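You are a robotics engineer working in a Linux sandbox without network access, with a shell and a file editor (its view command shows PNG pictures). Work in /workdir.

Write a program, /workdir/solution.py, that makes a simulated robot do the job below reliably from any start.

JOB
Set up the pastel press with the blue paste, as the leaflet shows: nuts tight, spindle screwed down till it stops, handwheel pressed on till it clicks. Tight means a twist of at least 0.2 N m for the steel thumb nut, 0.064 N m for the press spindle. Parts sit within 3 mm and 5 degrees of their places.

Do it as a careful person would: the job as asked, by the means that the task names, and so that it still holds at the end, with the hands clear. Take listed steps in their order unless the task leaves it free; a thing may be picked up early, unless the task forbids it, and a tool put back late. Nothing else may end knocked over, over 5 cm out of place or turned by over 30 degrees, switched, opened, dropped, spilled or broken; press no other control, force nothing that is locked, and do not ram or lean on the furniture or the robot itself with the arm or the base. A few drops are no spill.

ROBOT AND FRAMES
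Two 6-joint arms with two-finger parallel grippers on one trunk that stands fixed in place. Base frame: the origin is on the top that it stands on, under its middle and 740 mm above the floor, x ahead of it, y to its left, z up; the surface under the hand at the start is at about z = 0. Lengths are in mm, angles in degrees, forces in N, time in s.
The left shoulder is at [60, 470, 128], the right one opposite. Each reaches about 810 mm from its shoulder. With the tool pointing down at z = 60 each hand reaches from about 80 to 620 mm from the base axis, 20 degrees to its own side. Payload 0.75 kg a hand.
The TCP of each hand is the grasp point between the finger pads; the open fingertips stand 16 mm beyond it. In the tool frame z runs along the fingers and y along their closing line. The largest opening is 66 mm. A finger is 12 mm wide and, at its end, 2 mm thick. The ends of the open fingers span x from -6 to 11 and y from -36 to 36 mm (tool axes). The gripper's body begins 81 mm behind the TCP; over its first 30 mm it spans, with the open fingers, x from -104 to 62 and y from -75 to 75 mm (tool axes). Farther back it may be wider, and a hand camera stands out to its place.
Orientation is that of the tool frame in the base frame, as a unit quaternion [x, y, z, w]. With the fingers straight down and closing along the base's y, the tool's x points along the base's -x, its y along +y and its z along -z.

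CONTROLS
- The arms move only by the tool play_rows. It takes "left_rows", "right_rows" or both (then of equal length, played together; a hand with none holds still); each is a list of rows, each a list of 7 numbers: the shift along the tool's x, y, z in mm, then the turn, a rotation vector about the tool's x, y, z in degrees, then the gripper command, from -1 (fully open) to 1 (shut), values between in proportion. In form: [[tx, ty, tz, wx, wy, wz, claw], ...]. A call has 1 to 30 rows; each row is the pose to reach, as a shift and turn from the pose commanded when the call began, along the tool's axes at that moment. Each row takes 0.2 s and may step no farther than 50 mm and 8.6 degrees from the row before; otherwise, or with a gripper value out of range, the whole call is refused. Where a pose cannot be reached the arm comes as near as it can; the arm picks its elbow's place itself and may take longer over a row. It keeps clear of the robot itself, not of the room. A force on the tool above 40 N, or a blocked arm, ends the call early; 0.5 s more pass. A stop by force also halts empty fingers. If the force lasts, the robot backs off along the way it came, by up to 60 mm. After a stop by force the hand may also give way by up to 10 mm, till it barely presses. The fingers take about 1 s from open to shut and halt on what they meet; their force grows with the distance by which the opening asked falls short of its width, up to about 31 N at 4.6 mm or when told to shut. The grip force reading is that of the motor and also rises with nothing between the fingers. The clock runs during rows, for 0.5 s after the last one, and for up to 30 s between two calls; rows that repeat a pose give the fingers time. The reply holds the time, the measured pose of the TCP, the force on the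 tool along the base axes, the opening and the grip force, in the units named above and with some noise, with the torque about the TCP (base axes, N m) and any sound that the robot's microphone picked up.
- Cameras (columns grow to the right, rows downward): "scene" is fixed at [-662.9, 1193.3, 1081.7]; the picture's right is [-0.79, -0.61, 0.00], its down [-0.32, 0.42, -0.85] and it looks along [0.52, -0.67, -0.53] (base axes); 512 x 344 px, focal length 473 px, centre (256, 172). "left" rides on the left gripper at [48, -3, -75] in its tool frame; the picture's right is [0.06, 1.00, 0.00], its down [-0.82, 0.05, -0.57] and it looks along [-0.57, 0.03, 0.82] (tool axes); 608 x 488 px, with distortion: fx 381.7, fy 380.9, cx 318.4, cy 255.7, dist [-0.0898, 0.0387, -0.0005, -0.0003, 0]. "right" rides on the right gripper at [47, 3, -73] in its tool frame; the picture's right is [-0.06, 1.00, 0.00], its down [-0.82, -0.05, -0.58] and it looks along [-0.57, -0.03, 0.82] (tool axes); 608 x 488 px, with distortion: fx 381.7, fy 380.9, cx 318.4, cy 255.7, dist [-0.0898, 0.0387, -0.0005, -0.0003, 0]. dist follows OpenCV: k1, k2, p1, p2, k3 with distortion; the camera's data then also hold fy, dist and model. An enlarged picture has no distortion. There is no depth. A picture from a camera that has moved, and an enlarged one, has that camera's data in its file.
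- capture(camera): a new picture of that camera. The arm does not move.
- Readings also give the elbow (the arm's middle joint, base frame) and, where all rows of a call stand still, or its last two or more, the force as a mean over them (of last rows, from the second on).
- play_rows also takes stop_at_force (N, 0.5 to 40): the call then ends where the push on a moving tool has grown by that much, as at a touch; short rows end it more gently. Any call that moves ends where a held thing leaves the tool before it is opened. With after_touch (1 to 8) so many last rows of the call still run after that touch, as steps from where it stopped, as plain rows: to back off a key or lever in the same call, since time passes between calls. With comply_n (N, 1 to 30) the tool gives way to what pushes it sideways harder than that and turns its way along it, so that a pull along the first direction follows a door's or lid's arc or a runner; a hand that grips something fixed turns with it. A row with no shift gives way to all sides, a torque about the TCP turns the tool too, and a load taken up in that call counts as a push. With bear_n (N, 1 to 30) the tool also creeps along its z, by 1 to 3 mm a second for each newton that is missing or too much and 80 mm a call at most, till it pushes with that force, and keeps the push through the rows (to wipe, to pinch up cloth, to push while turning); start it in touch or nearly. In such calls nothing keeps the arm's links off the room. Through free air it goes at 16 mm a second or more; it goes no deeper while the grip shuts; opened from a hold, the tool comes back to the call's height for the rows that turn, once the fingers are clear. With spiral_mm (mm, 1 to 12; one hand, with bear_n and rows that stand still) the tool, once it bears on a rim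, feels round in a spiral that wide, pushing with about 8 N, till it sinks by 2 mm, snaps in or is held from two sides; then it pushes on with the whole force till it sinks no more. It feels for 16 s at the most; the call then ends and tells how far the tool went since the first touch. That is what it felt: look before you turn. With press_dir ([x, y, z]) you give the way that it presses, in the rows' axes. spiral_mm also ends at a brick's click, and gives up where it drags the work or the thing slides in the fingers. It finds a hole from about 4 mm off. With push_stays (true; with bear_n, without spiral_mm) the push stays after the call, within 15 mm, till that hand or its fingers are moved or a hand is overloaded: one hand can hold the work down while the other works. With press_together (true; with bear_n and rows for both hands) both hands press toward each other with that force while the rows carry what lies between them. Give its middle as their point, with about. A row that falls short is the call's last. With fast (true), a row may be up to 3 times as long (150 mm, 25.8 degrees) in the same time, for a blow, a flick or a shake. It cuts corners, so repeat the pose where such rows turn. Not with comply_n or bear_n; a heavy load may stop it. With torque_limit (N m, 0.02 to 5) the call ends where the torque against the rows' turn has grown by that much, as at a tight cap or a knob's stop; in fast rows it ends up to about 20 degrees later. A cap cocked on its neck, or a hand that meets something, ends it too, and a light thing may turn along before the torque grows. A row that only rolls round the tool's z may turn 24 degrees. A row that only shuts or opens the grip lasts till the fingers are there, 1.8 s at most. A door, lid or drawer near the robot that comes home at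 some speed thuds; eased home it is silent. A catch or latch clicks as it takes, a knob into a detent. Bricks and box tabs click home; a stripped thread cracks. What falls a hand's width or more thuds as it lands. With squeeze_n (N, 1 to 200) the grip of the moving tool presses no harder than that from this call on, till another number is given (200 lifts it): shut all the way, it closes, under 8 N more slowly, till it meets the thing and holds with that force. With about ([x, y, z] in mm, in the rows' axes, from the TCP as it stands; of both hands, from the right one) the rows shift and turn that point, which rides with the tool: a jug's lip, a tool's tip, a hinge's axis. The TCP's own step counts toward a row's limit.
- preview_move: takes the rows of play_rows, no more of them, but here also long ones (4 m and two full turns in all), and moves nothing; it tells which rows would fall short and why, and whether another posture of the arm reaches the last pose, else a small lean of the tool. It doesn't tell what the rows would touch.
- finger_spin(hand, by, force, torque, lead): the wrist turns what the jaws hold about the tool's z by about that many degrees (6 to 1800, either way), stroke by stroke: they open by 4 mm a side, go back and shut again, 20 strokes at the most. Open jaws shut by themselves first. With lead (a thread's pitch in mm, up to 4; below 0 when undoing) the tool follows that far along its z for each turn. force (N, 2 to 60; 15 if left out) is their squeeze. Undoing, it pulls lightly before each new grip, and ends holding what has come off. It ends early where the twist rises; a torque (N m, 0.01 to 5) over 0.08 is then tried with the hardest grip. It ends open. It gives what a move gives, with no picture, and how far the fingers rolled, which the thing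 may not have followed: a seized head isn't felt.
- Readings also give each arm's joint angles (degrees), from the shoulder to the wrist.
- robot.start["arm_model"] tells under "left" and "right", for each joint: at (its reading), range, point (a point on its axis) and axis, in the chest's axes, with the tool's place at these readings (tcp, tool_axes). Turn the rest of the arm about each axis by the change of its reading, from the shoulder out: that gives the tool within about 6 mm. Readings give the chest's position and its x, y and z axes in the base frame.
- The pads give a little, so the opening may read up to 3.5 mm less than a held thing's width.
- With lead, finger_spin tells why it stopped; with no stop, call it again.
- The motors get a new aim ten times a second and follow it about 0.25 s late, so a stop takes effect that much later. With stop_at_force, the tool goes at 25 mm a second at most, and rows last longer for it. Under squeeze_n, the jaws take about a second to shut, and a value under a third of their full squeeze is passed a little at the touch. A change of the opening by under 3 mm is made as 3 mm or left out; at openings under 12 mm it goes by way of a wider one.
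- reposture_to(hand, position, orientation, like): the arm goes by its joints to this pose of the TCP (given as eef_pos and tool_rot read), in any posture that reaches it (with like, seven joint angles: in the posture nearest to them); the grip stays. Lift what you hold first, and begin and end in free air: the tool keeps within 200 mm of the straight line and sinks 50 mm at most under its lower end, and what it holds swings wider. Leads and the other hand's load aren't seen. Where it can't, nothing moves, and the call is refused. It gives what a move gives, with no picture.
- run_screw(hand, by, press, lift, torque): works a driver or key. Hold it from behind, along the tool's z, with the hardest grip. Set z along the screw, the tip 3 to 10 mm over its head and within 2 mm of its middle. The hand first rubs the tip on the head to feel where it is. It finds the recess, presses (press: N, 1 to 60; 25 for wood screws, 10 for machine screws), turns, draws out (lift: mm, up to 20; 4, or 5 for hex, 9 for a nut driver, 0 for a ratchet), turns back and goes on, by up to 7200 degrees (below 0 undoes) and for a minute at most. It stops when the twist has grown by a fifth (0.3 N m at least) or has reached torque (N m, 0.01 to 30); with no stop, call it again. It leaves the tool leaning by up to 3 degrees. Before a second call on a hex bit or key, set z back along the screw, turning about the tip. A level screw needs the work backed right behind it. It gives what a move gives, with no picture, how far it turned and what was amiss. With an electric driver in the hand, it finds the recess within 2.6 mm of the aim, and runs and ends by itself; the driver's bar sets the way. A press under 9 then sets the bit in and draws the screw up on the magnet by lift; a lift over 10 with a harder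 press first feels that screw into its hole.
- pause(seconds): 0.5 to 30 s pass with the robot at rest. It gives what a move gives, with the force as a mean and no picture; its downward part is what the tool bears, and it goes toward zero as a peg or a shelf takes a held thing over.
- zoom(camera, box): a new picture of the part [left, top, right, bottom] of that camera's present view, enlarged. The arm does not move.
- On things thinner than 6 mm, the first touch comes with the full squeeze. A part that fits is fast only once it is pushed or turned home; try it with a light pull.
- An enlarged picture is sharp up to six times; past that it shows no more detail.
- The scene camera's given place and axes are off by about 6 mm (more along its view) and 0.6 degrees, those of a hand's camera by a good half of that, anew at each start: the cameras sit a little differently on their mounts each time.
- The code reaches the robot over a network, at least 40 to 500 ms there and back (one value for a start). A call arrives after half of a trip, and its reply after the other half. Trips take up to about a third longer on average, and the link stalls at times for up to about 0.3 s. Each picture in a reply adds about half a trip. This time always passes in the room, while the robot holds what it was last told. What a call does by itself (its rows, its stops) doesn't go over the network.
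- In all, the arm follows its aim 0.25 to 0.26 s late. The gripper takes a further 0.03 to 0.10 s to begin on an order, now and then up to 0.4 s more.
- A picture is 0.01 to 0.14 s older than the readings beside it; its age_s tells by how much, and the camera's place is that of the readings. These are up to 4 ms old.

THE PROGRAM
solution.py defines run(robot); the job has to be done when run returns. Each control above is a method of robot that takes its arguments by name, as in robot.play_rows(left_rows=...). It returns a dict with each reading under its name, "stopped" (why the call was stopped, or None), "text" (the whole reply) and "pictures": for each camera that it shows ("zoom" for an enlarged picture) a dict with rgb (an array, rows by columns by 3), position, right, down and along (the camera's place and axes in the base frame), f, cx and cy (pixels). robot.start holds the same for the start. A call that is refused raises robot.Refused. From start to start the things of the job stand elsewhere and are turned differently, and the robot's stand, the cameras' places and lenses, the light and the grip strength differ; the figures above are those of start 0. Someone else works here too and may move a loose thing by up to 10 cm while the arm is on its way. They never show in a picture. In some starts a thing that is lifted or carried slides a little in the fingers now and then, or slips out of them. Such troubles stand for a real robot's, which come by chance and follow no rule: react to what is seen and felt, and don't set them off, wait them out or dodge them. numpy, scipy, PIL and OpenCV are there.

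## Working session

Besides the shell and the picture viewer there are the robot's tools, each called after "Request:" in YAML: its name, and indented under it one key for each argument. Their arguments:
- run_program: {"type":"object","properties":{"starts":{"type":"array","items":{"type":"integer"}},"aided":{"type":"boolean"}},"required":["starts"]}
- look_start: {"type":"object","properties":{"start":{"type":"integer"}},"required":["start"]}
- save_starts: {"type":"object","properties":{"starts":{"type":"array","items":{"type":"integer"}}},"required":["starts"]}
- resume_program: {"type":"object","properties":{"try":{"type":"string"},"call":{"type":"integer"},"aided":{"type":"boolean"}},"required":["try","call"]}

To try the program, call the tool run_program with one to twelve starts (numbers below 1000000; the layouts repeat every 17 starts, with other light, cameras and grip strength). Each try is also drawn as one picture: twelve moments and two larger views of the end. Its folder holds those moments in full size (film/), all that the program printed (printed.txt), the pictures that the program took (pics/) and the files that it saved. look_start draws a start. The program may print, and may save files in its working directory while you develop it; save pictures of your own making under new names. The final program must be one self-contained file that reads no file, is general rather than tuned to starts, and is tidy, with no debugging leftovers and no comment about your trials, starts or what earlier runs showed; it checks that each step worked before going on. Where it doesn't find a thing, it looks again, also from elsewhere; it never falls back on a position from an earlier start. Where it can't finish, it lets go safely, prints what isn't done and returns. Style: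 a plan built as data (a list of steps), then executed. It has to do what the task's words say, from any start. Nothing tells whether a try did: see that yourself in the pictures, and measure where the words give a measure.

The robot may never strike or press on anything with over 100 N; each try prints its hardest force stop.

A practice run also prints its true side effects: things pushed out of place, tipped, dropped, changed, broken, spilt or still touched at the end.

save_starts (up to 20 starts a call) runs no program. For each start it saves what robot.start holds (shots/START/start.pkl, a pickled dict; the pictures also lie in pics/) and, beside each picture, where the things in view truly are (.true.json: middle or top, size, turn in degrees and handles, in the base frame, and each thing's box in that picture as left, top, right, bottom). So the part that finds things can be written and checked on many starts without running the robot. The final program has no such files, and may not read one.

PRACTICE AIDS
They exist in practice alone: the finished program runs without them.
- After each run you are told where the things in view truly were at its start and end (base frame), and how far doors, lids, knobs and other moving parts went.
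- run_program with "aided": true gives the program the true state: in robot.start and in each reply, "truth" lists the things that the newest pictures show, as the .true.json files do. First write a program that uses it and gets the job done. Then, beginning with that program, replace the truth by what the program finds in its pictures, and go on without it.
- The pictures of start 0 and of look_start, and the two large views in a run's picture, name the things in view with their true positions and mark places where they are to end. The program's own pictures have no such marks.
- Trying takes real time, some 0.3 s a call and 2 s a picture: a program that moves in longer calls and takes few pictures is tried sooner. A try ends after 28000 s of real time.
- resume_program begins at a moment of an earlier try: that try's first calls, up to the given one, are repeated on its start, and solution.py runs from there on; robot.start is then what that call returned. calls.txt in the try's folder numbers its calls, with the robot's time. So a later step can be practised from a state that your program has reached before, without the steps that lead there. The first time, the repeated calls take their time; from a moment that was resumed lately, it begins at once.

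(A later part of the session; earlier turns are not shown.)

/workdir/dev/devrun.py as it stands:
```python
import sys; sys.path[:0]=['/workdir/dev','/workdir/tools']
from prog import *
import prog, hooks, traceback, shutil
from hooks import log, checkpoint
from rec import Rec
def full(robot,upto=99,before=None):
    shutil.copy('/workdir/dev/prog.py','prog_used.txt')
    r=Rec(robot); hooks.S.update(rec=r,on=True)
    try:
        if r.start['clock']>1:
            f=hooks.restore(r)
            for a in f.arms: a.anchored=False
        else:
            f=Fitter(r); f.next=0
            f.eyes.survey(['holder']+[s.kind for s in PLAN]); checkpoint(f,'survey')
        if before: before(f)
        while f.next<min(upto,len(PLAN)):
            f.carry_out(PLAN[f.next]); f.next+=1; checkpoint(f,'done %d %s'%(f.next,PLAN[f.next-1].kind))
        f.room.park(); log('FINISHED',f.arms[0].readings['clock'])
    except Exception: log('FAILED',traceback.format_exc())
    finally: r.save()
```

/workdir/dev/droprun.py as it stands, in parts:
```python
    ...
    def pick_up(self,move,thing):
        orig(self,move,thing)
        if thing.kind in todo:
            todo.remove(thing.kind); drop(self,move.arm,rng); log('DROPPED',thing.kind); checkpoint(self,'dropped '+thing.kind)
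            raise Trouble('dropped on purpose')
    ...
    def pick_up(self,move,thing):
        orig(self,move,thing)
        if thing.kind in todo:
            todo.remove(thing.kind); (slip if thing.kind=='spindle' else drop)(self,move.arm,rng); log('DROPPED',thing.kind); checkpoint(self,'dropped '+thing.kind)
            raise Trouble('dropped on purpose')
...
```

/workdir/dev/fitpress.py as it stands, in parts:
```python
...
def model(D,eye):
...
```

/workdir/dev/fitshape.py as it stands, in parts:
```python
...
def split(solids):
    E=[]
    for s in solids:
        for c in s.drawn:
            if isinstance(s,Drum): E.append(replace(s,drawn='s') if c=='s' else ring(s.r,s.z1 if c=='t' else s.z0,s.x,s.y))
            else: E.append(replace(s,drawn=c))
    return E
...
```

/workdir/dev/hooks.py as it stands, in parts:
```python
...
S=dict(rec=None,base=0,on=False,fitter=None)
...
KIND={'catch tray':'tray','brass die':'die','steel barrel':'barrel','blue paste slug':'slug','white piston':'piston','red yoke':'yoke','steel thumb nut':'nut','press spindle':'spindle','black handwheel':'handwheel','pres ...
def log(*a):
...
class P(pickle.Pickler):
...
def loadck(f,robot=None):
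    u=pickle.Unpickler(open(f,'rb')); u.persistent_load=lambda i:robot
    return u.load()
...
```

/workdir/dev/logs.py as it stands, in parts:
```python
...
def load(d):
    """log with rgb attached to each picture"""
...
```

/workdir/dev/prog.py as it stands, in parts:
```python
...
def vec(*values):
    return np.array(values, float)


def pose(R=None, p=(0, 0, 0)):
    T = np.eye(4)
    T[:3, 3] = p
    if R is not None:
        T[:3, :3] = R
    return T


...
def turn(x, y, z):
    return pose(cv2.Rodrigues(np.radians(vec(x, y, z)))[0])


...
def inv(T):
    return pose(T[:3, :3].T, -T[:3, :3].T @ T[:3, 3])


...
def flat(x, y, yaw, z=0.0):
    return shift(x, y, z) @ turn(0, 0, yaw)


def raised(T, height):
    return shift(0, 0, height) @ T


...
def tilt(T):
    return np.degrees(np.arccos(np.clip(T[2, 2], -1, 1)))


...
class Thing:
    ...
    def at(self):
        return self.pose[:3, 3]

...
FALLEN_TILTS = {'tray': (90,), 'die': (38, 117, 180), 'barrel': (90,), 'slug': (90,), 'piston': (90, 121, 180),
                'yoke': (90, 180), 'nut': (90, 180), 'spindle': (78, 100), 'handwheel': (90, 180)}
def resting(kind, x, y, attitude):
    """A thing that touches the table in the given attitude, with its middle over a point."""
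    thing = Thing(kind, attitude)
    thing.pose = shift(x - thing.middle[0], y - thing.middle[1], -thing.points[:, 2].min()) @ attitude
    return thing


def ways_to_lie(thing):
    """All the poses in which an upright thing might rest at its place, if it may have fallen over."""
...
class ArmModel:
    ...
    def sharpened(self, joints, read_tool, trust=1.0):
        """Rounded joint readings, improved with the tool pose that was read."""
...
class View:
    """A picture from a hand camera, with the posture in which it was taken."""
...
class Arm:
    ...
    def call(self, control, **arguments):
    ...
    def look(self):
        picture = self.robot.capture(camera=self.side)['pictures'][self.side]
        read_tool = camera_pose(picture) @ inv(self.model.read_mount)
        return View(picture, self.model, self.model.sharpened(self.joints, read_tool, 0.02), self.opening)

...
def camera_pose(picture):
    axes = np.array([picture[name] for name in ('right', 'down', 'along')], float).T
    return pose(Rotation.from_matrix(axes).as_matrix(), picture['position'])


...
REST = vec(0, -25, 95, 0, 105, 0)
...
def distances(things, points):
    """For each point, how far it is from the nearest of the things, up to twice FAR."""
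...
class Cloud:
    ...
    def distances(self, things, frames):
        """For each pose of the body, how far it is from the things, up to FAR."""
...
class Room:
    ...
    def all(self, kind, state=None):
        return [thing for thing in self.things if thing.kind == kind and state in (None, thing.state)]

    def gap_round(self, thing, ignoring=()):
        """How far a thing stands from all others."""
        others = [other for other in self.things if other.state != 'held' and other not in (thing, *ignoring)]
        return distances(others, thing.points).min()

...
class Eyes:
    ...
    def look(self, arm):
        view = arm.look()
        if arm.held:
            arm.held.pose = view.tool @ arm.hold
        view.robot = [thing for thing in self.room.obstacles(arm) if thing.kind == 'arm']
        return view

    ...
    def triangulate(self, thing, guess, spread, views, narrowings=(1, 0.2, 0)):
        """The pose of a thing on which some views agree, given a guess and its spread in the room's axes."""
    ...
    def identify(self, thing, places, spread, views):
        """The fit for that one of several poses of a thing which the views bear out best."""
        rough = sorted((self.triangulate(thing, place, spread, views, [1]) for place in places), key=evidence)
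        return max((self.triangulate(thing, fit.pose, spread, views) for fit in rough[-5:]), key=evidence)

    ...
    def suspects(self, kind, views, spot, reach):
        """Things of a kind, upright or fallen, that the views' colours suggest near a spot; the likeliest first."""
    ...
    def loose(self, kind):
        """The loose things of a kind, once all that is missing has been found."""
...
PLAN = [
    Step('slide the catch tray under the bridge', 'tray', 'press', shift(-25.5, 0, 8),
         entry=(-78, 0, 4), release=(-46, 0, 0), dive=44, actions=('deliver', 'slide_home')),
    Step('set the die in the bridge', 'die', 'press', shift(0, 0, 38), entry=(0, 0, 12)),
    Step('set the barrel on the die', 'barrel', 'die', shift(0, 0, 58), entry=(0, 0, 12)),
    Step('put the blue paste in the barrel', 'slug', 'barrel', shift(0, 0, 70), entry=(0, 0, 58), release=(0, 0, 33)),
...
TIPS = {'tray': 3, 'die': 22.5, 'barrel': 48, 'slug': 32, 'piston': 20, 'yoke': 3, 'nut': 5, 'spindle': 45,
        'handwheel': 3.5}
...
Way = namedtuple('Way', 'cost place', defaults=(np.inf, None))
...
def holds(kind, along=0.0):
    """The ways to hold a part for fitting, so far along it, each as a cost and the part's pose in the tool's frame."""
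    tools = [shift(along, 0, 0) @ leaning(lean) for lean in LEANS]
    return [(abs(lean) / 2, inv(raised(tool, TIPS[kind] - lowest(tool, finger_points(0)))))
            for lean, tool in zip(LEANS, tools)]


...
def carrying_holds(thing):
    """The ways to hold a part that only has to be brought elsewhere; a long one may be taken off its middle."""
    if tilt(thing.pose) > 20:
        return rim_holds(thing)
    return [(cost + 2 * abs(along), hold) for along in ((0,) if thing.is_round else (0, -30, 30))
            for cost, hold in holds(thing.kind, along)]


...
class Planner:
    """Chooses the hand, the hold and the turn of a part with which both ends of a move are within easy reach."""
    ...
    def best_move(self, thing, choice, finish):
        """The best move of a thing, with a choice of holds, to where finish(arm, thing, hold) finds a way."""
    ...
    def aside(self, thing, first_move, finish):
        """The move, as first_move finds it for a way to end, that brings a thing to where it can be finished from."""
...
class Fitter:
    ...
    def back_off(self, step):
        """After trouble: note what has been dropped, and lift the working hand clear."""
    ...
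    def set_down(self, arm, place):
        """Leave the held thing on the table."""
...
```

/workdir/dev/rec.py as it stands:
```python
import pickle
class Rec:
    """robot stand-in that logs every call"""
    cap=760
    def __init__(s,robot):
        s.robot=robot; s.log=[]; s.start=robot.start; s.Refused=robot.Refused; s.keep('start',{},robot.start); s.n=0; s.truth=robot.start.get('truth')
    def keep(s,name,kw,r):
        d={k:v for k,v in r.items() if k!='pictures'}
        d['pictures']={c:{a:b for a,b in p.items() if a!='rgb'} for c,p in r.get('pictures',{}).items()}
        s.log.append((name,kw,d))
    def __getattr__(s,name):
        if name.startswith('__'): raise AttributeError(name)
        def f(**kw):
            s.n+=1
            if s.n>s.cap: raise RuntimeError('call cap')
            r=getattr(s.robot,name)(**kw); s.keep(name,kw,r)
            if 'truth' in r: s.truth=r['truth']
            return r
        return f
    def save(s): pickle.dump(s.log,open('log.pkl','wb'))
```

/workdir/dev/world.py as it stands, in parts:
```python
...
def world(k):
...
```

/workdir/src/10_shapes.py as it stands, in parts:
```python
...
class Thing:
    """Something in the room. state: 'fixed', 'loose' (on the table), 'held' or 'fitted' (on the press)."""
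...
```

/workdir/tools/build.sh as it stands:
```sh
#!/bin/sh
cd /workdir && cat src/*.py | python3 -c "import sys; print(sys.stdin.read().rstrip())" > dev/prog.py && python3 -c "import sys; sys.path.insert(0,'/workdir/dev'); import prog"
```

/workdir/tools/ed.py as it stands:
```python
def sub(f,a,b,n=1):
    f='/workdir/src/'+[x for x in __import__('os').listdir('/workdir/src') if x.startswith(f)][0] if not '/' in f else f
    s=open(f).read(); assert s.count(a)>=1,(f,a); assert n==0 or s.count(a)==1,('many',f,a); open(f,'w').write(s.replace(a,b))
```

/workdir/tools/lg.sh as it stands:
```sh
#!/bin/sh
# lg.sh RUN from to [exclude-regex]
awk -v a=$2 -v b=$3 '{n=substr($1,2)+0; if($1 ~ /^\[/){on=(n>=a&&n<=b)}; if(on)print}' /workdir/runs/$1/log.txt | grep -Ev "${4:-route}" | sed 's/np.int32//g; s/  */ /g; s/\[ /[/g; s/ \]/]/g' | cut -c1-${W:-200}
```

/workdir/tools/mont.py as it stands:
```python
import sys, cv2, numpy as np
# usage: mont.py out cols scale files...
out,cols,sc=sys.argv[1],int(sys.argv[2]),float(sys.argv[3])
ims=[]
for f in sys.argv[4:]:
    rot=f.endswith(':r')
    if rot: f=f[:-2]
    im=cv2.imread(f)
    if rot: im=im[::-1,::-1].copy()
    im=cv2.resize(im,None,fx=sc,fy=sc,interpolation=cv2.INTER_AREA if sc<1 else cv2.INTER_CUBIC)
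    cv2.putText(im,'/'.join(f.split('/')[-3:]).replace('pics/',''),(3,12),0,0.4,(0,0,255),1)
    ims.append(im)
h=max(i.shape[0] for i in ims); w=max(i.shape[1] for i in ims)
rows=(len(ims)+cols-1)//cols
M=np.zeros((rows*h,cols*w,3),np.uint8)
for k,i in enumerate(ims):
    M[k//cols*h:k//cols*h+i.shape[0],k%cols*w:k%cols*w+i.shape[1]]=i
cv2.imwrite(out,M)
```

Request:
run_program:
  starts: [1,2,5,8,11,15]
  aided: true

```text
start 1: the program ran to its end; ended at 1920 s after 609 calls; force stops 0; side effects: press nut0 on the floor; press spindle was dropped, not set down; press die was dropped, not set down; press paste was dropped, not set down; picture: runs/042_start1/film.png
truly, at the start (base frame, mm): catch tray middle [369.0, 274.0, 8.0], turned -6.0 degrees; brass die middle [349.0, 76.0, 16.0], turned 42.0 degrees; steel barrel middle [223.0, 390.0, 35.0], turned 155.0 degrees; blue paste slug middle [261.0, 198.0, 23.0], turned 21.0 degrees; white piston middle [125.0, 202.0, 16.0], turned -70.0 degrees; red yoke middle [166.0, -222.0, 11.0], turned 14.0 degrees; steel thumb nut middle [373.0, -314.0, 8.0], turned 42.0 degrees; steel thumb nut middle [207.0, -383.0, 8.0], turned -99.0 degrees; press spindle middle [414.0, -99.0, 37.0], turned -129.0 degrees; black handwheel middle [415.0, -184.0, 9.0], turned -95.0 degrees; press leaflet middle [611.0, 231.0, 133.0], turned -92.0 degrees
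truly, at the end (base frame, mm): catch tray middle [285.0, -51.0, 16.0], turned 90.0 degrees; steel barrel middle [310.0, -50.0, 93.0], turned -85.0 degrees; white piston middle [310.0, -49.0, 132.0], turned 158.0 degrees; red yoke middle [309.0, -51.0, 167.0], turned 90.0 degrees; steel thumb nut middle [419.0, -42.0, 8.0], turned 84.0 degrees; press spindle middle [103.0, -89.0, 37.0], turned 31.0 degrees; black handwheel middle [148.0, 92.0, 9.0], turned -88.0 degrees

start 2: the program ran to its end; ended at 645 s after 279 calls; force stops 0; side effects: none; picture: runs/042_start2/film.png
truly, at the start (base frame, mm): catch tray middle [360.0, 322.0, 8.0], turned -30.0 degrees; brass die middle [466.0, 108.0, 16.0], turned -26.0 degrees; steel barrel middle [227.0, 0.0, 35.0], turned -22.0 degrees; blue paste slug middle [452.0, -136.0, 23.0], turned -88.0 degrees; white piston middle [361.0, 123.0, 16.0], turned 162.0 degrees; red yoke middle [246.0, -367.0, 11.0], turned 146.0 degrees; steel thumb nut middle [276.0, -233.0, 8.0], turned -107.0 degrees; steel thumb nut middle [482.0, -278.0, 8.0], turned -170.0 degrees; press spindle middle [329.0, -241.0, 37.0], turned 157.0 degrees; black handwheel middle [62.0, -180.0, 9.0], turned 124.0 degrees; press leaflet middle [627.0, 181.0, 133.0], turned -86.0 degrees
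truly, at the end (base frame, mm): catch tray middle [335.0, -99.0, 16.0], turned -90.0 degrees; brass die middle [360.0, -101.0, 54.0], turned 23.0 degrees; steel barrel middle [359.0, -100.0, 93.0], turned -34.0 degrees; blue paste slug middle [453.0, -153.0, 23.0], turned -70.0 degrees; white piston middle [361.0, 123.0, 16.0], turned 162.0 degrees; red yoke middle [246.0, -367.0, 11.0], turned 146.0 degrees; steel thumb nut middle [276.0, -233.0, 8.0], turned -107.0 degrees; steel thumb nut middle [482.0, -278.0, 8.0], turned -170.0 degrees; press spindle middle [329.0, -241.0, 37.0], turned 157.0 degrees; black handwheel middle [62.0, -180.0, 9.0], turned 124.0 degrees; press leaflet middle [627.0, 181.0, 133.0], turned -86.0 degrees; yellow paste tub middle [700.0, -480.0, 40.0], turned -81.0 degrees
While trying to set the die in the bridge: the die was not gripped.

start 5: the program ran to its end; ended at 1052 s after 341 calls; force stops 0; side effects: none; picture: runs/042_start5/film.png
truly, at the start (base frame, mm): catch tray middle [210.0, 386.0, 8.0], turned -67.0 degrees; brass die middle [205.0, 285.0, 16.0], turned -6.0 degrees; steel barrel middle [468.0, -41.0, 35.0], turned 96.0 degrees; blue paste slug middle [442.0, 194.0, 23.0], turned -13.0 degrees; white piston middle [336.0, 170.0, 16.0], turned -69.0 degrees; red yoke middle [337.0, -279.0, 11.0], turned -146.0 degrees; steel thumb nut middle [425.0, 86.0, 8.0], turned -160.0 degrees; steel thumb nut middle [484.0, -101.0, 8.0], turned -179.0 degrees; press spindle middle [212.0, -230.0, 37.0], turned -154.0 degrees; black handwheel middle [175.0, -155.0, 9.0], turned -149.0 degrees; press leaflet middle [606.0, 293.0, 133.0], turned -92.0 degrees
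truly, at the end (base frame, mm): catch tray middle [285.0, -1.0, 16.0], turned 90.0 degrees; steel barrel middle [311.0, -1.0, 93.0], turned 169.0 degrees; blue paste slug middle [310.0, -2.0, 93.0], turned -12.0 degrees; white piston middle [7.0, 348.0, 17.0], turned 25.0 degrees; red yoke middle [337.0, -279.0, 11.0], turned -146.0 degrees; steel thumb nut middle [425.0, 86.0, 8.0], turned -160.0 degrees; steel thumb nut middle [484.0, -101.0, 8.0], turned -179.0 degrees; press spindle middle [212.0, -230.0, 37.0], turned -154.0 degrees; black handwheel middle [175.0, -155.0, 9.0], turned -149.0 degrees; press leaflet middle [606.0, 293.0, 133.0], turned -92.0 degrees

start 8: the program ran to its end; ended at 1809 s after 644 calls; force stops 0; side effects: none; picture: runs/042_start8/film.png
truly, at the start (base frame, mm): catch tray middle [293.0, 441.0, 8.0], turned -170.0 degrees; brass die middle [294.0, 319.0, 16.0], turned -7.0 degrees; steel barrel middle [247.0, 193.0, 35.0], turned 99.0 degrees; blue paste slug middle [389.0, 122.0, 23.0], turned -53.0 degrees; white piston middle [324.0, 248.0, 16.0], turned -158.0 degrees; red yoke middle [-10.0, -187.0, 11.0], turned 91.0 degrees; steel thumb nut middle [464.0, 1.0, 8.0], turned -111.0 degrees; steel thumb nut middle [81.0, -111.0, 8.0], turned -49.0 degrees; press spindle middle [127.0, -190.0, 37.0], turned -4.0 degrees; black handwheel middle [148.0, -278.0, 9.0], turned 140.0 degrees; press leaflet middle [527.0, 405.0, 133.0], turned -98.0 degrees; green paste tub middle [588.0, -445.0, 40.0], turned -95.0 degrees; purple paste tub middle [600.0, -560.0, 40.0], turned -109.0 degrees; yellow paste tub middle [600.0, -330.0, 40.0], turned -81.0 degrees
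truly, at the end (base frame, mm): catch tray middle [233.0, 51.0, 16.0], turned 88.0 degrees; brass die middle [259.0, 49.0, 54.0], turned -28.0 degrees; steel barrel middle [259.0, 49.0, 93.0], turned 88.0 degrees; white piston middle [259.0, 48.0, 132.0], turned -17.0 degrees; red yoke middle [261.0, 49.0, 167.0], turned 90.0 degrees; steel thumb nut middle [98.0, 88.0, 8.0], turned 72.0 degrees; steel thumb nut middle [188.0, 8.0, 16.0], turned -103.0 degrees; press spindle middle [-24.0, 307.0, 12.0], turned -111.0 degrees; black handwheel middle [142.0, -134.0, 9.0], turned -31.0 degrees; press leaflet middle [527.0, 405.0, 133.0], turned -98.0 degrees; green paste tub middle [588.0, -445.0, 40.0], turned -95.0 degrees; purple paste tub middle [600.0, -560.0, 40.0], turned -109.0 degrees

start 11: the program ran to its end; ended at 1022 s after 399 calls; force stops 0; side effects: none; picture: runs/042_start11/film.png
truly, at the start (base frame, mm): catch tray middle [143.0, 285.0, 8.0], turned -104.0 degrees; brass die middle [485.0, 110.0, 16.0], turned 21.0 degrees; steel barrel middle [484.0, -24.0, 35.0], turned -55.0 degrees; blue paste slug middle [382.0, 214.0, 23.0], turned 153.0 degrees; white piston middle [269.0, 198.0, 16.0], turned 119.0 degrees; red yoke middle [308.0, -377.0, 11.0], turned 35.0 degrees; steel thumb nut middle [207.0, -256.0, 8.0], turned 15.0 degrees; steel thumb nut middle [249.0, -110.0, 8.0], turned 171.0 degrees; press spindle middle [170.0, -35.0, 37.0], turned 47.0 degrees; black handwheel middle [387.0, -126.0, 9.0], turned -123.0 degrees; press leaflet middle [580.0, 380.0, 133.0], turned -83.0 degrees
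truly, at the end (base frame, mm): catch tray middle [285.0, 51.0, 16.0], turned -90.0 degrees; brass die middle [310.0, 51.0, 54.0], turned 130.0 degrees; steel barrel middle [310.0, 50.0, 93.0], turned -165.0 degrees; white piston middle [311.0, 50.0, 132.0], turned 97.0 degrees; red yoke middle [253.0, -101.0, 11.0], turned -165.0 degrees; steel thumb nut middle [207.0, -256.0, 8.0], turned 15.0 degrees; steel thumb nut middle [257.0, -133.0, 11.0], turned 159.0 degrees; press spindle middle [170.0, -35.0, 37.0], turned 47.0 degrees; black handwheel middle [387.0, -126.0, 9.0], turned -123.0 degrees; press leaflet middle [580.0, 380.0, 133.0], turned -83.0 degrees

start 15: the program ran to its end; ended at 1811 s after 661 calls; force stops 0; side effects: press spindle on the floor; picture: runs/042_start15/film.png
truly, at the start (base frame, mm): catch tray middle [231.0, 272.0, 8.0], turned -133.0 degrees; brass die middle [37.0, 135.0, 16.0], turned -142.0 degrees; steel barrel middle [384.0, -100.0, 35.0], turned -129.0 degrees; blue paste slug middle [248.0, 372.0, 23.0], turned 174.0 degrees; white piston middle [277.0, 167.0, 16.0], turned 177.0 degrees; red yoke middle [290.0, -278.0, 11.0], turned 74.0 degrees; steel thumb nut middle [147.0, 118.0, 8.0], turned 71.0 degrees; steel thumb nut middle [105.0, -346.0, 8.0], turned 80.0 degrees; press spindle middle [488.0, -285.0, 37.0], turned 105.0 degrees; black handwheel middle [389.0, -233.0, 9.0], turned -45.0 degrees; press leaflet middle [513.0, 405.0, 133.0], turned -85.0 degrees
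truly, at the end (base frame, mm): catch tray middle [235.0, -1.0, 16.0], turned -90.0 degrees; brass die middle [260.0, -1.0, 54.0], turned -130.0 degrees; steel barrel middle [260.0, -1.0, 93.0], turned -113.0 degrees; white piston middle [259.0, -1.0, 132.0], turned -147.0 degrees; red yoke middle [260.0, -1.0, 167.0], turned -89.0 degrees; steel thumb nut middle [199.0, -51.0, 16.0], turned 114.0 degrees; steel thumb nut middle [140.0, -132.0, 13.0], turned 177.0 degrees; black handwheel middle [366.0, 11.0, 9.0], turned -90.0 degrees; press leaflet middle [513.0, 405.0, 133.0], turned -85.0 degrees; green paste tub middle [588.0, -495.0, 40.0], turned -95.0 degrees; yellow paste tub middle [600.0, -380.0, 40.0], turned -81.0 degrees; purple paste tub middle [600.0, -610.0, 40.0], turned -109.0 degrees
```

```bash
cd /workdir; for s in 1 2 5 8 11 15; do echo "== $s"; grep -E "RESULT|TROUBLE" runs/042_start$s/log.txt | sed 's/  */ /g; s/array//' | cut -c1-100; done
```

```text
== 1
[147] RESULT die True 18 (([ 66., 177., 19.]), 38)
[224] RESULT slug True 21 (([-70., 73., 31.]), 0)
[395] RESULT nut False 91 (([-100., -332., 8.]), 0)
[457] RESULT nut True 48 (([177., -51., 8.]), 180)
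[480] TROUBLE the spindle is not where it was
[556] RESULT spindle True 29 (([ 26., -86., 45.]), 0)
[600] RESULT handwheel True 21 (([-93., 115., 10.]), 8)
== 2
[89] TROUBLE the tray is out of reach
[112] TROUBLE the tray has left the fingers
[135] RESULT tray True 54 (([-75., 127., 13.]), 5)
[187] TROUBLE the die was not gripped
[257] TROUBLE the slug has left the fingers
== 5
[219] RESULT slug True 21 (([-214., -100., 19.]), 90)
[341] RESULT piston False 91 (([-302., 346., 17.]), 120)
== 8
[91] TROUBLE the tray is out of reach
[109] TROUBLE the tray was not gripped
[115] TROUBLE the tray is not where it was
[161] RESULT tray True 79 (([-21., -13., 58.]), 0)
[300] RESULT piston True 18 (([32., 37., 66.]), 0)
[443] RESULT nut False 91 (([-76., -39., 18.]), 31)
[479] RESULT nut True 19 (([-76., -39., 18.]), 31)
[592] RESULT spindle False 91 (([-285., 256., 12.]), 78)
[636] RESULT handwheel True 27 (([-189., -32., 9.]), 0)
== 11
[133] RESULT tray True 51 (([-421., 216., 8.]), 0)
[281] TROUBLE the yoke has left the fingers
[328] TROUBLE the fingers do not get round the yoke
[332] TROUBLE the yoke is not where it was
[356] TROUBLE the fingers do not get round the yoke
[360] TROUBLE the yoke is not where it was
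[399] RESULT yoke False 91 (([ -53., -154., 12.]), 174)
== 15
[222] RESULT piston True 18 (([270., 42., 16.]), 0)
[275] RESULT yoke True 19 (([ 165., -320., 11.]), 0)
[321] RESULT nut True 17 (([-62., -48., 16.]), 180)
[350] TROUBLE the nut is out of reach
[384] TROUBLE the nut is out of reach
[404] TROUBLE the nut has left the fingers
[415] TROUBLE the nut is out of reach
[432] RESULT nut False 91 (([-62., -48., 16.]), 180)
[436] TROUBLE the spindle is not where it was
[456] TROUBLE the spindle has left the fingers
[574] RESULT spindle False 91 (([-214., 63., -728.]), 78)
[578] TROUBLE the handwheel is not where it was
[651] RESULT handwheel True 50 (([ -89., -176., 9.]), 180)
```

```bash
cd /workdir && tail -32 runs/042_start2/log.txt | sed 's/  */ /g' | cut -c1-170; echo; W=150 sh tools/lg.sh 042_start15 335 352; echo;  W=150 sh tools/lg.sh 042_start8 352 380
```

```text
[272] lower 20.62 [ 456.3 -147.59] [0.9 1.4 2.1]
[273] lower 13.28 [ 456.96 -146.93] [0.4 1.7 2.8]
[274] lower 5.71 [ 455.94 -147.59] [1.2 0.6 2.2]
[275] lower -0.33 [ 456.39 -147.59] [0.6 1.1 2.5]
[276] reached [ 0.32 0.97 -0.42]
[277] gripped [ 0.19 1.2 -0.32] 37.6 4.5 [-2.8 -1.8 0.1]
[278] route [0, np.int32(4), np.int32(41), np.int32(1)] 17 20.86 [ 89.51 199.38 254.83 244.68] [35.76 28.61]
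[279] ! stopped in row 6 (right hand): the held thing left the tool; the commanded pose is now the measured one []
[279] ! cut short stopped in row 6 (right hand): the held thing left the tool; the commanded pose is now the measured one
[279] FAILED Traceback (most recent call last):
 File "/workdir/dev/devrun.py", line 16, in full
 if before: before(f)
 ~~~~~~^^^
 File "/workdir/dev/droprun.py", line 101, in before
 drop_on_press(f,recover(step),rng); n0=rec.n; rec.cap=rec.n+90
 ~~~~~~~~~~~~~^^^^^^^^^^^^^^^^^^^^^
 File "/workdir/dev/droprun.py", line 82, in drop_on_press
 f.room.travel(arm,j[0]); arm.held=None; arm.set_jaws(66); arm.line(end,step=6); arm.call('pause',seconds=2)
 ~~~~~~~~~~~~~^^^^^^^^^^
 File "/workdir/dev/prog.py", line 1158, in travel
 if not arm.sweep(np.array(path + [goal])):
 ~~~~~~~~~^^^^^^^^^^^^^^^^^^^^^^^^^
 File "/workdir/dev/prog.py", line 894, in sweep
 if not self.play(commands + commands[-1:], **options):
 ~~~~~~~~~^^^^^^^^^^^^^^^^^^^^^^^^^^^^^^^^^^^^^
 File "/workdir/dev/prog.py", line 871, in play
 self.check_load()
 ~~~~~~~~~~~~~~~^^
 File "/workdir/dev/prog.py", line 882, in check_load
 raise Trouble(f'the {self.held.kind} has left the fingers')
prog.Trouble: the slug has left the fingers


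[335] reached [0.76 -0.08 -0.14]
[336] gripped [0.78 -0.09 -0.07] 25.2 33.5 [0.4 -0.2 0.]
[339] ! None ['heard: thud, thud']
[340] DROPPED nut [-22.16 -84.97 223.9]
[341] CHECKPOINT dropped nut 684.7
[350] examine nut [220.41 -110.44 0.] 0.9 262 90.76 [209.55 -112.3 13.4]
[350] way in 0 None
[350] TROUBLE the nut is out of reach

[352] CHECKPOINT dropped nut 813.8
[361] examine nut [185.38 14.35 8.] 0.45 284 88.46 [184.96 12.27 21.07]
[365] examine nut [185.38 -58.15 0.] 0.38 125 90.06 [193.18 19.97 21.14]
[373] examine nut [0.38 59.35 0.] 0.72 23 90.02 [52.11 -46.96 13.22]
[380] examine nut [402.5 212.5 0.] 1.0 60 85.81 [470.42 209.24 12.51]
```

```bash
cd /workdir && cat > tmp/mc3.py <<'P'
import sys; sys.path.insert(0,'dev')
from world import *
import prog, collections
class A(Arm):
    joints=property(lambda s:s.q); opening=property(lambda s:s.w)
rng=np.random.default_rng(int(sys.argv[1])); T0=time.time(); C=collections.defaultdict(lambda:np.zeros(3,int))
def shallow(th):
    return [(c+30,inv(raised(th.pose@inv(h),3.5))@th.pose) for c,h in carrying_holds(th)]
while time.time()-T0<float(sys.argv[2]):
    k=int(rng.integers(17)); arms,room=world(k); pl=Planner(room)
    for a in arms: a.__class__=A; a.q=REST; a.w=66
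    i=int(rng.choice([1,2,3,4,6,6,8,9])); P=room.all('press')[0].pose
    for st in PLAN[:i]:
        th=room.all(st.kind,'loose')[0]; th.pose,th.state=P@st.seat,'fitted'
    st=PLAN[i]; th=room.all(st.kind,'loose')[0]; p0=th.at.copy(); t=rng.choice([0,*FALLEN_TILTS[st.kind]][(st.kind=='spindle'):][:3])
    for _ in range(3000):
        d=turn(0,0,rng.uniform(0,360))[:3,0]*rng.uniform(0,250)
        th.pose=resting(st.kind,*(p0+d)[:2],turn(0,0,rng.uniform(0,360))@turn(0,t,0)).pose
        if 0<room.gap_round(th)<3: break
    near=min((o for o in room.things if o is not th),key=lambda o:distances([o],th.points).min())
    a=pl.best_move(th,carrying_holds(th),lambda *_:Way(0)).arm is not None
    b=a or pl.best_move(th,shallow(th),lambda *_:Way(0)).arm is not None
    for key in ((st.kind,int(t)),near.kind if near.kind not in TIPS else 'part'): C[key]+=(1,a,b)
for k in sorted(C,key=str): print(k,C[k],end='; ')
P
python3 tmp/mc3.py 1 300
```

```text
('barrel', 0) [29 29 29]; ('barrel', 90) [35 26 26]; ('die', 0) [18 17 17]; ('die', 117) [19 16 17]; ('die', 38) [15  8 11]; ('handwheel', 0) [12 12 12]; ('handwheel', 180) [28 28 28]; ('handwheel', 90) [16  8 10]; ('nut', 0) [34 33 33]; ('nut', 180) [25 20 20]; ('nut', 90) [25  9 10]; ('piston', 0) [13 13 13]; ('piston', 121) [14 11 13]; ('piston', 90) [17  8  8]; ('slug', 0) [27 25 25]; ('slug', 90) [24 15 15]; ('spindle', 100) [28 21 24]; ('spindle', 78) [26 20 21]; arm base [51 38 38]; holder [50 41 43]; leaflet [53 34 36]; mast foot [17 10 11]; part [84 69 76]; press [142 125 126]; wall [8 2 2]; 
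```

```bash
cd /workdir && W=130 sh tools/lg.sh 042_start2 80 135 "route|lower|settle|anchored|cut short|way in"; echo; W=130 sh tools/lg.sh 042_start8 80 161 "route|lower|settle|anchored|cut short|way in"; echo;  W=130 sh tools/lg.sh 042_start2 178 200 "route|settle|anchored|cut short|way in"
```

```text
[80] DROPPED tray [-97.72 84.22 165.61]
[81] CHECKPOINT dropped tray 163.6
[89] examine tray [277.99 23.36 0.] 0.71 372 5.28 [281.33 22.49 -0.2]
[89] TROUBLE the tray is out of reach
[99] examine tray [286.33 -0.01 0.] 0.62 461 2.76 [291.02 19.81 -0.32]
[99] RELAY 165.09 [145. 90. 0.] tilt 2.76 -> 0.0
[99] GRIP tray left cost 165.09 lean 32.0 [291.02 19.81 -0.32]
[101] sight tray 0.65 176 [-5.12 3. -1.25 0.08 0.04 -0.33]
[103] sight tray 0.6 266 [0.8 0.76 0.08 -0.01 -0.01 -0.28]
[109] reached [0.7 -0.17 -0.94]
[110] gripped [1.47 -0.37 -0.73] 50.4 26.7 [-1.7 1.2 0.4]
[112] ! stopped in row 19 (left hand): the held thing left the tool; the commanded pose is now the measured one ['heard: thud']
[112] TROUBLE the tray has left the fingers
[123] examine tray [123.09 33.67 0.] 0.98 406 1.28 [119.58 35.47 -0.09]
[123] GRIP tray right cost 20.9 lean 10.0 [119.58 35.47 -0.09]
[127] sight tray 0.98 153 [2.35 -1.77 -0.76 0.03 0.05 0.05]
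[129] sight tray 1.0 243 [-0.65 1.07 -1.47 0.18 0.23 -0.1]
[133] reached [0.53 -0.03 -0.37]
[134] gripped [0.52 -0.53 -0.36] 50.4 26.8 [0.1 0.8 0.1]
[135] RESULT tray True 54 (array([-75., 127., 13.]), 5)
[135] ACTION deliver tray 332.9

[80] ! None ['heard: thud']
[81] DROPPED tray [-35.71 -15.78 211.27]
[82] CHECKPOINT dropped tray 172.6
[91] examine tray [242.41 35.81 49.5] 0.86 460 0.17 [243.26 36.99 49.68]
[91] TROUBLE the tray is out of reach
[100] examine tray [243.26 39.49 49.5] 0.93 407 2.35 [241.63 39.71 49.47]
[100] GRIP tray right cost 152.33 lean 20.0 [241.63 39.71 49.47]
[103] sight tray 0.96 150 [0.18 0.39 -0.94 -0.01 0.02 0.02]
[105] sight tray 0.82 244 [-0.48 -0.18 0.67 -0.14 0.11 0.08]
[108] reached [-0.98 0.72 -1.]
[109] TROUBLE the tray was not gripped
[111] GRIP tray left cost 153.22 lean 20.0 [242.12 40.1 49.47]
[115] sight tray 0.12 154 [1.54 -1.55 1.48 -0.01 -0.01 -0.03]
[115] TROUBLE the tray is not where it was
[126] examine tray [244.62 25.1 49.5] 0.92 395 0.42 [247.05 22.25 49.34]
[126] RELAY 193.44 [415. -90. 0.] tilt 0.42 -> 0.0
[126] GRIP tray right cost 193.44 lean 10.0 [247.05 22.25 49.34]
[131] sight tray 0.96 115 [-1.96 0.9 1.66 0.02 -0.01 -0.22]
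[133] sight tray 0.87 193 [-0.42 -0.26 0.95 0.08 -0.08 0.04]
[138] reached [0.18 -0.74 -1.01]
[139] gripped [0.29 -0.32 -0.77] 50.5 32.5 [-1.3 0.1 0.]
[149] GRIP tray right cost 7.5 lean 0.0 [415.66 -91.29 0.]
[151] sight tray 0.99 148 [1.18 -1.5 0.53 0.01 0. 0.8]
[153] sight tray 0.95 251 [-0.86 1.11 -0.24 0.2 0.05 -0.04]
[159] reached [-0.93 0.46 -0.12]
[160] gripped [-0.61 0.33 0.97] 50.5 32.9 [-1.3 -1.8 -0.1]
[161] RESULT tray True 79 (array([-21., -13., 58.]), 0)
[161] ACTION deliver tray 427.9

[179] sight die 0.86 631 [-0.36 -0.49 0.82 0.05 -0. 0.37]
[182] lower 14.71 [461.21 103.65] [-0.1 2.8 0.8]
[183] lower 12.85 [462.24 103.16] [1.1 1.7 1.4]
[184] lower 6.52 [461.92 102.94] [1.3 0.8 0.9]
[185] lower -2.9 [461.82 102.28] [-1.3 -2.8 1.3]
[186] reached [-2.65 0.51 -1.73]
[187] TROUBLE the die was not gripped
[189] ACTION deliver die 444.3
[189] GRIP die left cost 72.35 lean 58.0 [468.63 106.12 0.]
[193] sight die 0.79 372 [0.13 -0.2 0.23 -0.01 -0.02 0.05]
[195] sight die 0.86 633 [-0.39 0.18 0.49 0.02 -0.03 -0.27]
[195] lower 14.98 [466.5 112.83] [0.6 0.5 1.]
[196] lower 8.31 [466.3 112.41] [0.8 0.5 1.9]
[197] lower 0.73 [466.55 112.63] [1.7 -0.3 1.9]
[198] reached [0.52 0.33 -0.54]
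[199] gripped [0.93 0.14 -0.56] 38.6 26.7 [-0.9 1. 1.1]
```

```bash
cd /workdir && python3 - <<'P'
import sys; sys.path.insert(0,'/workdir/tools')
from ed import sub
sub('60', """        log('examine', thing.kind""", """        if self.room.gap_round(Thing(thing.kind, fit.pose)) < 1:
            propped = self.triangulate(thing, raised(fit.pose, 4), vec(3, 3, 4, 5, 5, 3), views)
            fit = propped if propped.score > fit.score + 0.08 else fit
        log('examine', thing.kind""")
P
sh tools/build.sh; cat > solution.py <<'P'
import sys; sys.path.insert(0,'/workdir/dev')
from devrun import full
def run(robot): full(robot,upto=1)
P
```

```text
(no output)
```

Request:
resume_program:
  try: "042_start2"
  call: 81
  aided: true

```text
start 2: the program ran to its end; ended at 397 s after 89 calls; force stops 0; side effects: none; picture: runs/043_start2/film.png
truly, at the start (base frame, mm): catch tray middle [360.0, 322.0, 8.0], turned -30.0 degrees; brass die middle [466.0, 108.0, 16.0], turned -26.0 degrees; steel barrel middle [227.0, 0.0, 35.0], turned -22.0 degrees; blue paste slug middle [452.0, -136.0, 23.0], turned -88.0 degrees; white piston middle [361.0, 123.0, 16.0], turned 162.0 degrees; red yoke middle [246.0, -367.0, 11.0], turned 146.0 degrees; steel thumb nut middle [276.0, -233.0, 8.0], turned -107.0 degrees; steel thumb nut middle [482.0, -278.0, 8.0], turned -170.0 degrees; press spindle middle [329.0, -241.0, 37.0], turned 157.0 degrees; black handwheel middle [62.0, -180.0, 9.0], turned 124.0 degrees; press leaflet middle [627.0, 181.0, 133.0], turned -86.0 degrees
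truly, at the end (base frame, mm): catch tray middle [335.0, -99.0, 16.0], turned 90.0 degrees; brass die middle [466.0, 108.0, 16.0], turned -26.0 degrees; steel barrel middle [226.0, 0.0, 35.0], turned -22.0 degrees; blue paste slug middle [452.0, -136.0, 23.0], turned -88.0 degrees; white piston middle [361.0, 123.0, 16.0], turned 162.0 degrees; red yoke middle [246.0, -367.0, 11.0], turned 146.0 degrees; steel thumb nut middle [276.0, -233.0, 8.0], turned -107.0 degrees; steel thumb nut middle [482.0, -278.0, 8.0], turned -170.0 degrees; press spindle middle [329.0, -241.0, 37.0], turned 157.0 degrees; black handwheel middle [62.0, -180.0, 9.0], turned 124.0 degrees
While trying to slide the catch tray under the bridge: the tray is out of reach.
While trying to slide the catch tray under the bridge: the tray has left the fingers.
```

```bash
cd /workdir && W=130 sh tools/lg.sh 043_start2 80 125 "route|lower|settle|anchored|cut short|way in"; rm -f tmp/a.png; python3 tools/mont.py tmp/a.png 4 0.6 $(ls runs/043_start2/pics/*.png | sed -n 1,8p)
```

```text
[81] restored /workdir/runs/042_start2/ck/0081_163.6_260.9_-13.1_181.3_289.5_-471.5_330.8.pkl 0.32
[81] ACTION deliver tray 163.6
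[90] examine tray [277.99 23.36 0.] 0.72 373 5.69 [281.45 22.3 -0.2]
[90] TROUBLE the tray is out of reach
[91] ACTION deliver tray 212.7
[99] examine tray [278.95 19.8 0.] 0.74 394 2.25 [288.12 25.14 0.14]
[99] RELAY 152.37 [145. 90. 0.] tilt 2.25 -> 0.0
[99] GRIP tray left cost 152.37 lean 32.0 [288.12 25.14 0.14]
[101] sight tray 0.83 176 [-0.24 1.02 -1.21 0.06 0.02 0.11]
[103] sight tray 0.65 268 [0.62 0.45 -0.66 -0.03 -0.06 0.93]
[107] reached [-0.21 -0.16 -0.67]
[108] gripped [0. 0.71 -0.46] 50.6 27.0 [-1.1 0.6 -0.6]
[110] ! stopped in row 19 (left hand): the held thing left the tool; the commanded pose is now the measured one []
[110] TROUBLE the tray has left the fingers
[113] ACTION deliver tray 274.5
[121] examine tray [128.79 36.34 0.] 0.96 408 0.38 [125.83 38.58 -0.09]
[121] GRIP tray right cost 10.46 lean 0.0 [125.83 38.58 -0.09]
[125] sight tray 0.95 155 [0.98 1.89 -0.46 -0.06 -0.03 0.04]
```

View /workdir/tmp/a.png

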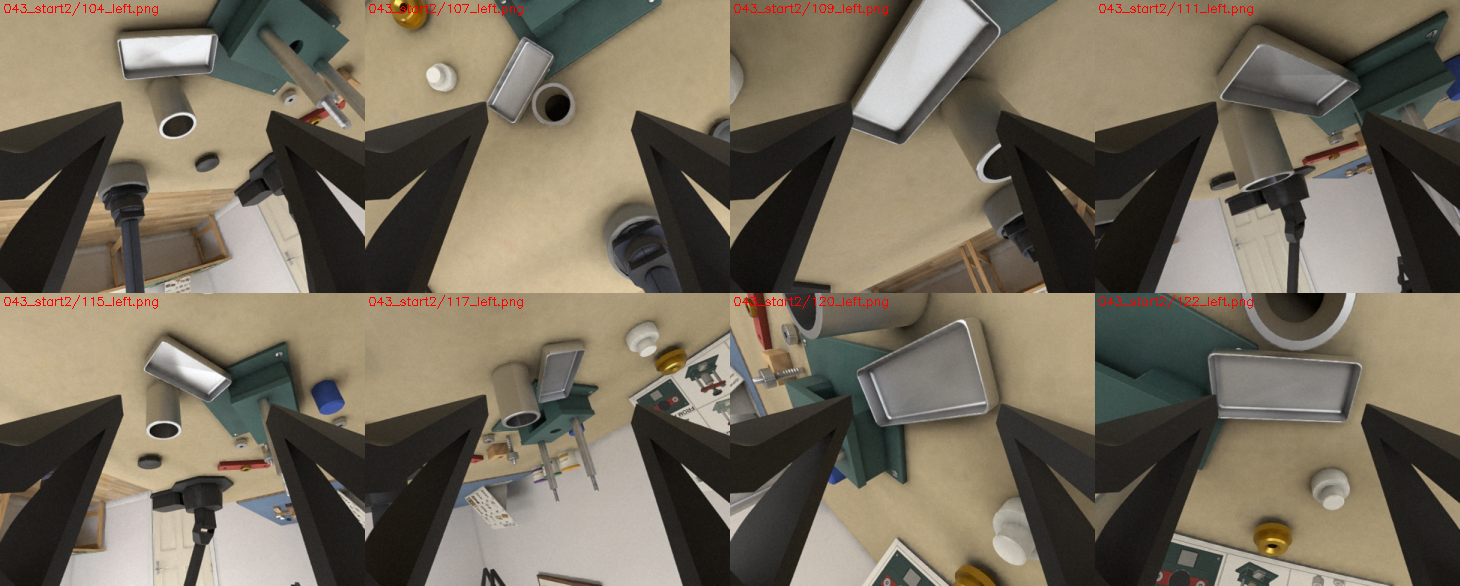

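```bash
cd /workdir && cat > tmp/pr.py <<'P'
import sys,glob,pickle; sys.path[:0]=['dev','tools']
from prog import *
import hooks, prog
def views_of(run,f,base=0):
    L=pickle.load(open(f'runs/{run}/log.pkl','rb'))
    files=sorted((x for x in glob.glob(f'runs/{run}/pics/*.png') if '/000_' not in x),key=lambda x:int(x.split('/')[-1].split('_')[0]))
    caps=[(i,kw['camera'],r) for i,(n,kw,r) in enumerate(L) if n=='capture']; out={}
    for (i,side,r),fn in zip(caps,files[-len(caps):]):
        arm=f.arms[side=='right']; p=dict(r['pictures'][side],rgb=cv2.imread(fn)[:,:,::-1].copy())
        for n,kw,q in L[:i+1]: arm.readings.update({k:v for k,v in q.items() if n!='capture'})
        out[i+base]=View(p,arm.model,arm.model.sharpened(arm.joints,camera_pose(p)@inv(arm.model.read_mount),0.02),arm.opening)
    return out
if __name__=='__main__':
    f=hooks.loadck(glob.glob('runs/042_start2/ck/0081*')[0]); V=views_of('043_start2',f,81); ks=sorted(V); print(ks[:8])
    for pair in (ks[2:4],ks[6:8]):
        views=[V[k] for k in pair]; th=Thing('tray',flat(278,23,0)); e=f.eyes
        places=[p for near in e.suspects('tray',views,th.at,100) for p in ways_to_lie(near)]
        fit=e.identify(th,places,vec(5,5,.3,2,2,4),views); print(fit.score,fit.pose[:3,3],tilt(fit.pose))
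        for sp in ((3,3,4,5,5,3),(5,5,4,5,5,4)):
            p=e.triangulate(th,raised(fit.pose,4),vec(*sp),views); print('  ',sp,p.score,p.pose[:3,3],tilt(p.pose))
        p=e.identify(th,[raised(fit.pose,4)@turn(0,a,0) for a in (-8,-4,0,4,8)],vec(4,4,3,3,3,3),views); print('  id',p.score,p.pose[:3,3],tilt(p.pose))
        p=e.identify(th,[raised(q,4) for q in places],vec(5,5,3,3,3,4),views); print('  id2',p.score,p.pose[:3,3],tilt(p.pose))
P
python3 tmp/pr.py
```

```text
[84, 86, 88, 90, 93, 95, 97, 99]
0.7158176943699732 [281.45  22.27  -0.25] 5.684624680512746
   (3, 3, 4, 5, 5, 3) 0.7211796246648794 [281.24  22.19  -0.56] 5.98973382633309
   (5, 5, 4, 5, 5, 4) 0.7238605898123325 [281.22  22.24  -0.51] 6.025614786877853
  id 0.8961038961038961 [285.14  22.92   4.42] 5.200925639406104
  id2 0.890625 [285.75  23.05   5.1 ] 4.82610306013804
0.9923664122137404 [288.16  25.29   1.03] 4.867213286514876
   (3, 3, 4, 5, 5, 3) 0.9849624060150376 [287.57  23.93   4.93] 5.057430669176748
   (5, 5, 4, 5, 5, 4) 0.9849624060150376 [287.48  23.71   4.93] 5.062290717446619
  id 0.9849624060150376 [287.45  23.6    4.9 ] 5.046902250752716
  id2 0.7258883248730964 [288.87  24.95  -0.68] 2.7848438188891866
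```

```bash
cd /workdir && python3 - <<'P'
import sys; sys.path.insert(0,'/workdir/tools')
from ed import sub
sub('60', """        if self.room.gap_round(Thing(thing.kind, fit.pose)) < 1:
            propped = self.triangulate(thing, raised(fit.pose, 4), vec(3, 3, 4, 5, 5, 3), views)
            fit = propped if propped.score > fit.score + 0.08 else fit
""", "")
P
sh tools/build.sh; cat >> dev/droprun.py <<'P'
def off_centre(robot):
    def before(f):
        rec=hooks.S['rec']
        for kind in ('tray','yoke'):
            for along in (30,-30):
                try:
                    th=f.eyes.loose(kind)[0]
                    move=f.planner.aside(th,partial(f.planner.best_move,th,holds(kind,along)),lambda *_:Way(0))
                    f.pick_up(move,th); arm=move.arm; arm.call('pause',seconds=2); arm.look()
                    log('OFF',kind,along,'lifted',[(t['centre'],t['tilt']) for t in rec.truth if KIND.get(t['name'])==kind])
                    f.set_down(arm,move.end); arm.look()
                    log('OFF',kind,along,'down',th.at,[(t['centre'],t['tilt']) for t in rec.truth if KIND.get(t['name'])==kind])
                except Trouble as t: log('TROUBLE',t); f.back_off(PLAN[0])
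        f.next=99
    full(robot,before=before)
P
cat > solution.py <<'P'
import sys; sys.path.insert(0,'/workdir/dev')
from droprun import off_centre
def run(robot): off_centre(robot)
P
```

```text
(no output)
```

Request:
run_program:
  starts: [1,7]
  aided: true

```text
start 1: the program ran to its end; ended at 360 s after 151 calls; force stops 0; side effects: none; picture: runs/044_start1/film.png
truly, at the start (base frame, mm): catch tray middle [369.0, 274.0, 8.0], turned -6.0 degrees; brass die middle [349.0, 76.0, 16.0], turned 42.0 degrees; steel barrel middle [223.0, 390.0, 35.0], turned 155.0 degrees; blue paste slug middle [261.0, 198.0, 23.0], turned 21.0 degrees; white piston middle [125.0, 202.0, 16.0], turned -70.0 degrees; red yoke middle [166.0, -222.0, 11.0], turned 14.0 degrees; steel thumb nut middle [373.0, -314.0, 8.0], turned 42.0 degrees; steel thumb nut middle [207.0, -383.0, 8.0], turned -99.0 degrees; press spindle middle [414.0, -99.0, 37.0], turned -129.0 degrees; black handwheel middle [415.0, -184.0, 9.0], turned -95.0 degrees; press leaflet middle [611.0, 231.0, 133.0], turned -92.0 degrees
truly, at the end (base frame, mm): catch tray middle [148.0, 91.0, 8.0], turned 16.0 degrees; brass die middle [349.0, 76.0, 16.0], turned 42.0 degrees; steel barrel middle [223.0, 390.0, 35.0], turned 155.0 degrees; blue paste slug middle [261.0, 198.0, 23.0], turned 21.0 degrees; white piston middle [125.0, 202.0, 16.0], turned -70.0 degrees; red yoke middle [103.0, -132.0, 11.0], turned 76.0 degrees; steel thumb nut middle [373.0, -314.0, 8.0], turned 42.0 degrees; steel thumb nut middle [207.0, -383.0, 8.0], turned -99.0 degrees; press spindle middle [414.0, -99.0, 37.0], turned -129.0 degrees; black handwheel middle [415.0, -184.0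, 9.0], turned -95.0 degrees

start 7: the program ran to its end; ended at 287 s after 146 calls; force stops 1, the hardest at 55 N; side effects: none; picture: runs/044_start7/film.png
truly, at the start (base frame, mm): catch tray middle [202.0, -9.0, 8.0], turned -105.0 degrees; brass die middle [404.0, -70.0, 16.0], turned -30.0 degrees; steel barrel middle [315.0, 85.0, 35.0], turned 138.0 degrees; blue paste slug middle [199.0, 174.0, 23.0], turned 64.0 degrees; white piston middle [372.0, 248.0, 16.0], turned 111.0 degrees; red yoke middle [300.0, -455.0, 11.0], turned -164.0 degrees; steel thumb nut middle [38.0, -322.0, 8.0], turned -171.0 degrees; steel thumb nut middle [107.0, -182.0, 8.0], turned 165.0 degrees; press spindle middle [357.0, -326.0, 37.0], turned -11.0 degrees; black handwheel middle [287.0, -312.0, 9.0], turned 64.0 degrees; press leaflet middle [540.0, 202.0, 133.0], turned -86.0 degrees
truly, at the end (base frame, mm): catch tray middle [507.0, -266.0, 8.0], turned 121.0 degrees; brass die middle [404.0, -70.0, 16.0], turned -30.0 degrees; steel barrel middle [315.0, 85.0, 35.0], turned 138.0 degrees; blue paste slug middle [199.0, 174.0, 23.0], turned 64.0 degrees; white piston middle [372.0, 248.0, 16.0], turned 111.0 degrees; red yoke middle [72.0, 157.0, 11.0], turned 106.0 degrees; steel thumb nut middle [38.0, -322.0, 8.0], turned -171.0 degrees; steel thumb nut middle [107.0, -182.0, 8.0], turned 165.0 degrees; press spindle middle [357.0, -326.0, 37.0], turned -11.0 degrees; black handwheel middle [287.0, -312.0, 9.0], turned 64.0 degrees; yellow paste tub middle [600.0, -530.0, 40.0], turned -81.0 degrees; press leaflet middle [540.0, 202.0, 133.0], turned -86.0 degrees
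```

```bash
cd /workdir && for s in 1 7; do grep -E "OFF|TROUBLE|FAILED|heard" runs/044_start$s/log.txt | sed 's/  */ /g; s/array//' | cut -c1-140; done
```

```text
[78] OFF tray 30 lifted [([369.0, 274.0, 55.0], 0)]
[86] OFF tray 30 down [414.86 179.41 0. ] [([418.0, 182.0, 8.0], 0)]
[98] OFF tray -30 lifted [([418.0, 179.0, 56.0], 1)]
[106] OFF tray -30 down [144.06 90.08 0. ] [([148.0, 91.0, 8.0], 0)]
[120] OFF yoke 30 lifted [([167.0, -222.0, 57.0], 0)]
[128] OFF yoke 30 down [ 505.66 -315.31 0. ] [([510.0, -312.0, 11.0], 0)]
[141] OFF yoke -30 lifted [([510.0, -313.0, 54.0], 0)]
[150] OFF yoke -30 down [ 100.39 -135.01 0. ] [([103.0, -132.0, 11.0], 0)]
[80] OFF tray 30 lifted [([202.0, -9.0, 55.0], 0)]
[89] OFF tray 30 down [ 459.72 -179.08 0. ] [([462.0, -176.0, 8.0], 0)]
[103] OFF tray -30 lifted [([463.0, -175.0, 54.0], 0)]
[112] OFF tray -30 down [ 504.47 -270.09 0. ] [([507.0, -266.0, 8.0], 0)]
[126] OFF yoke 30 lifted [([301.0, -455.0, 56.0], 0)]
[136] OFF yoke 30 down [ 98.8 276.31 74.9 ] [([102.0, 267.0, 75.0], 90)]
[143] TROUBLE the left arm was stopped on its way
```

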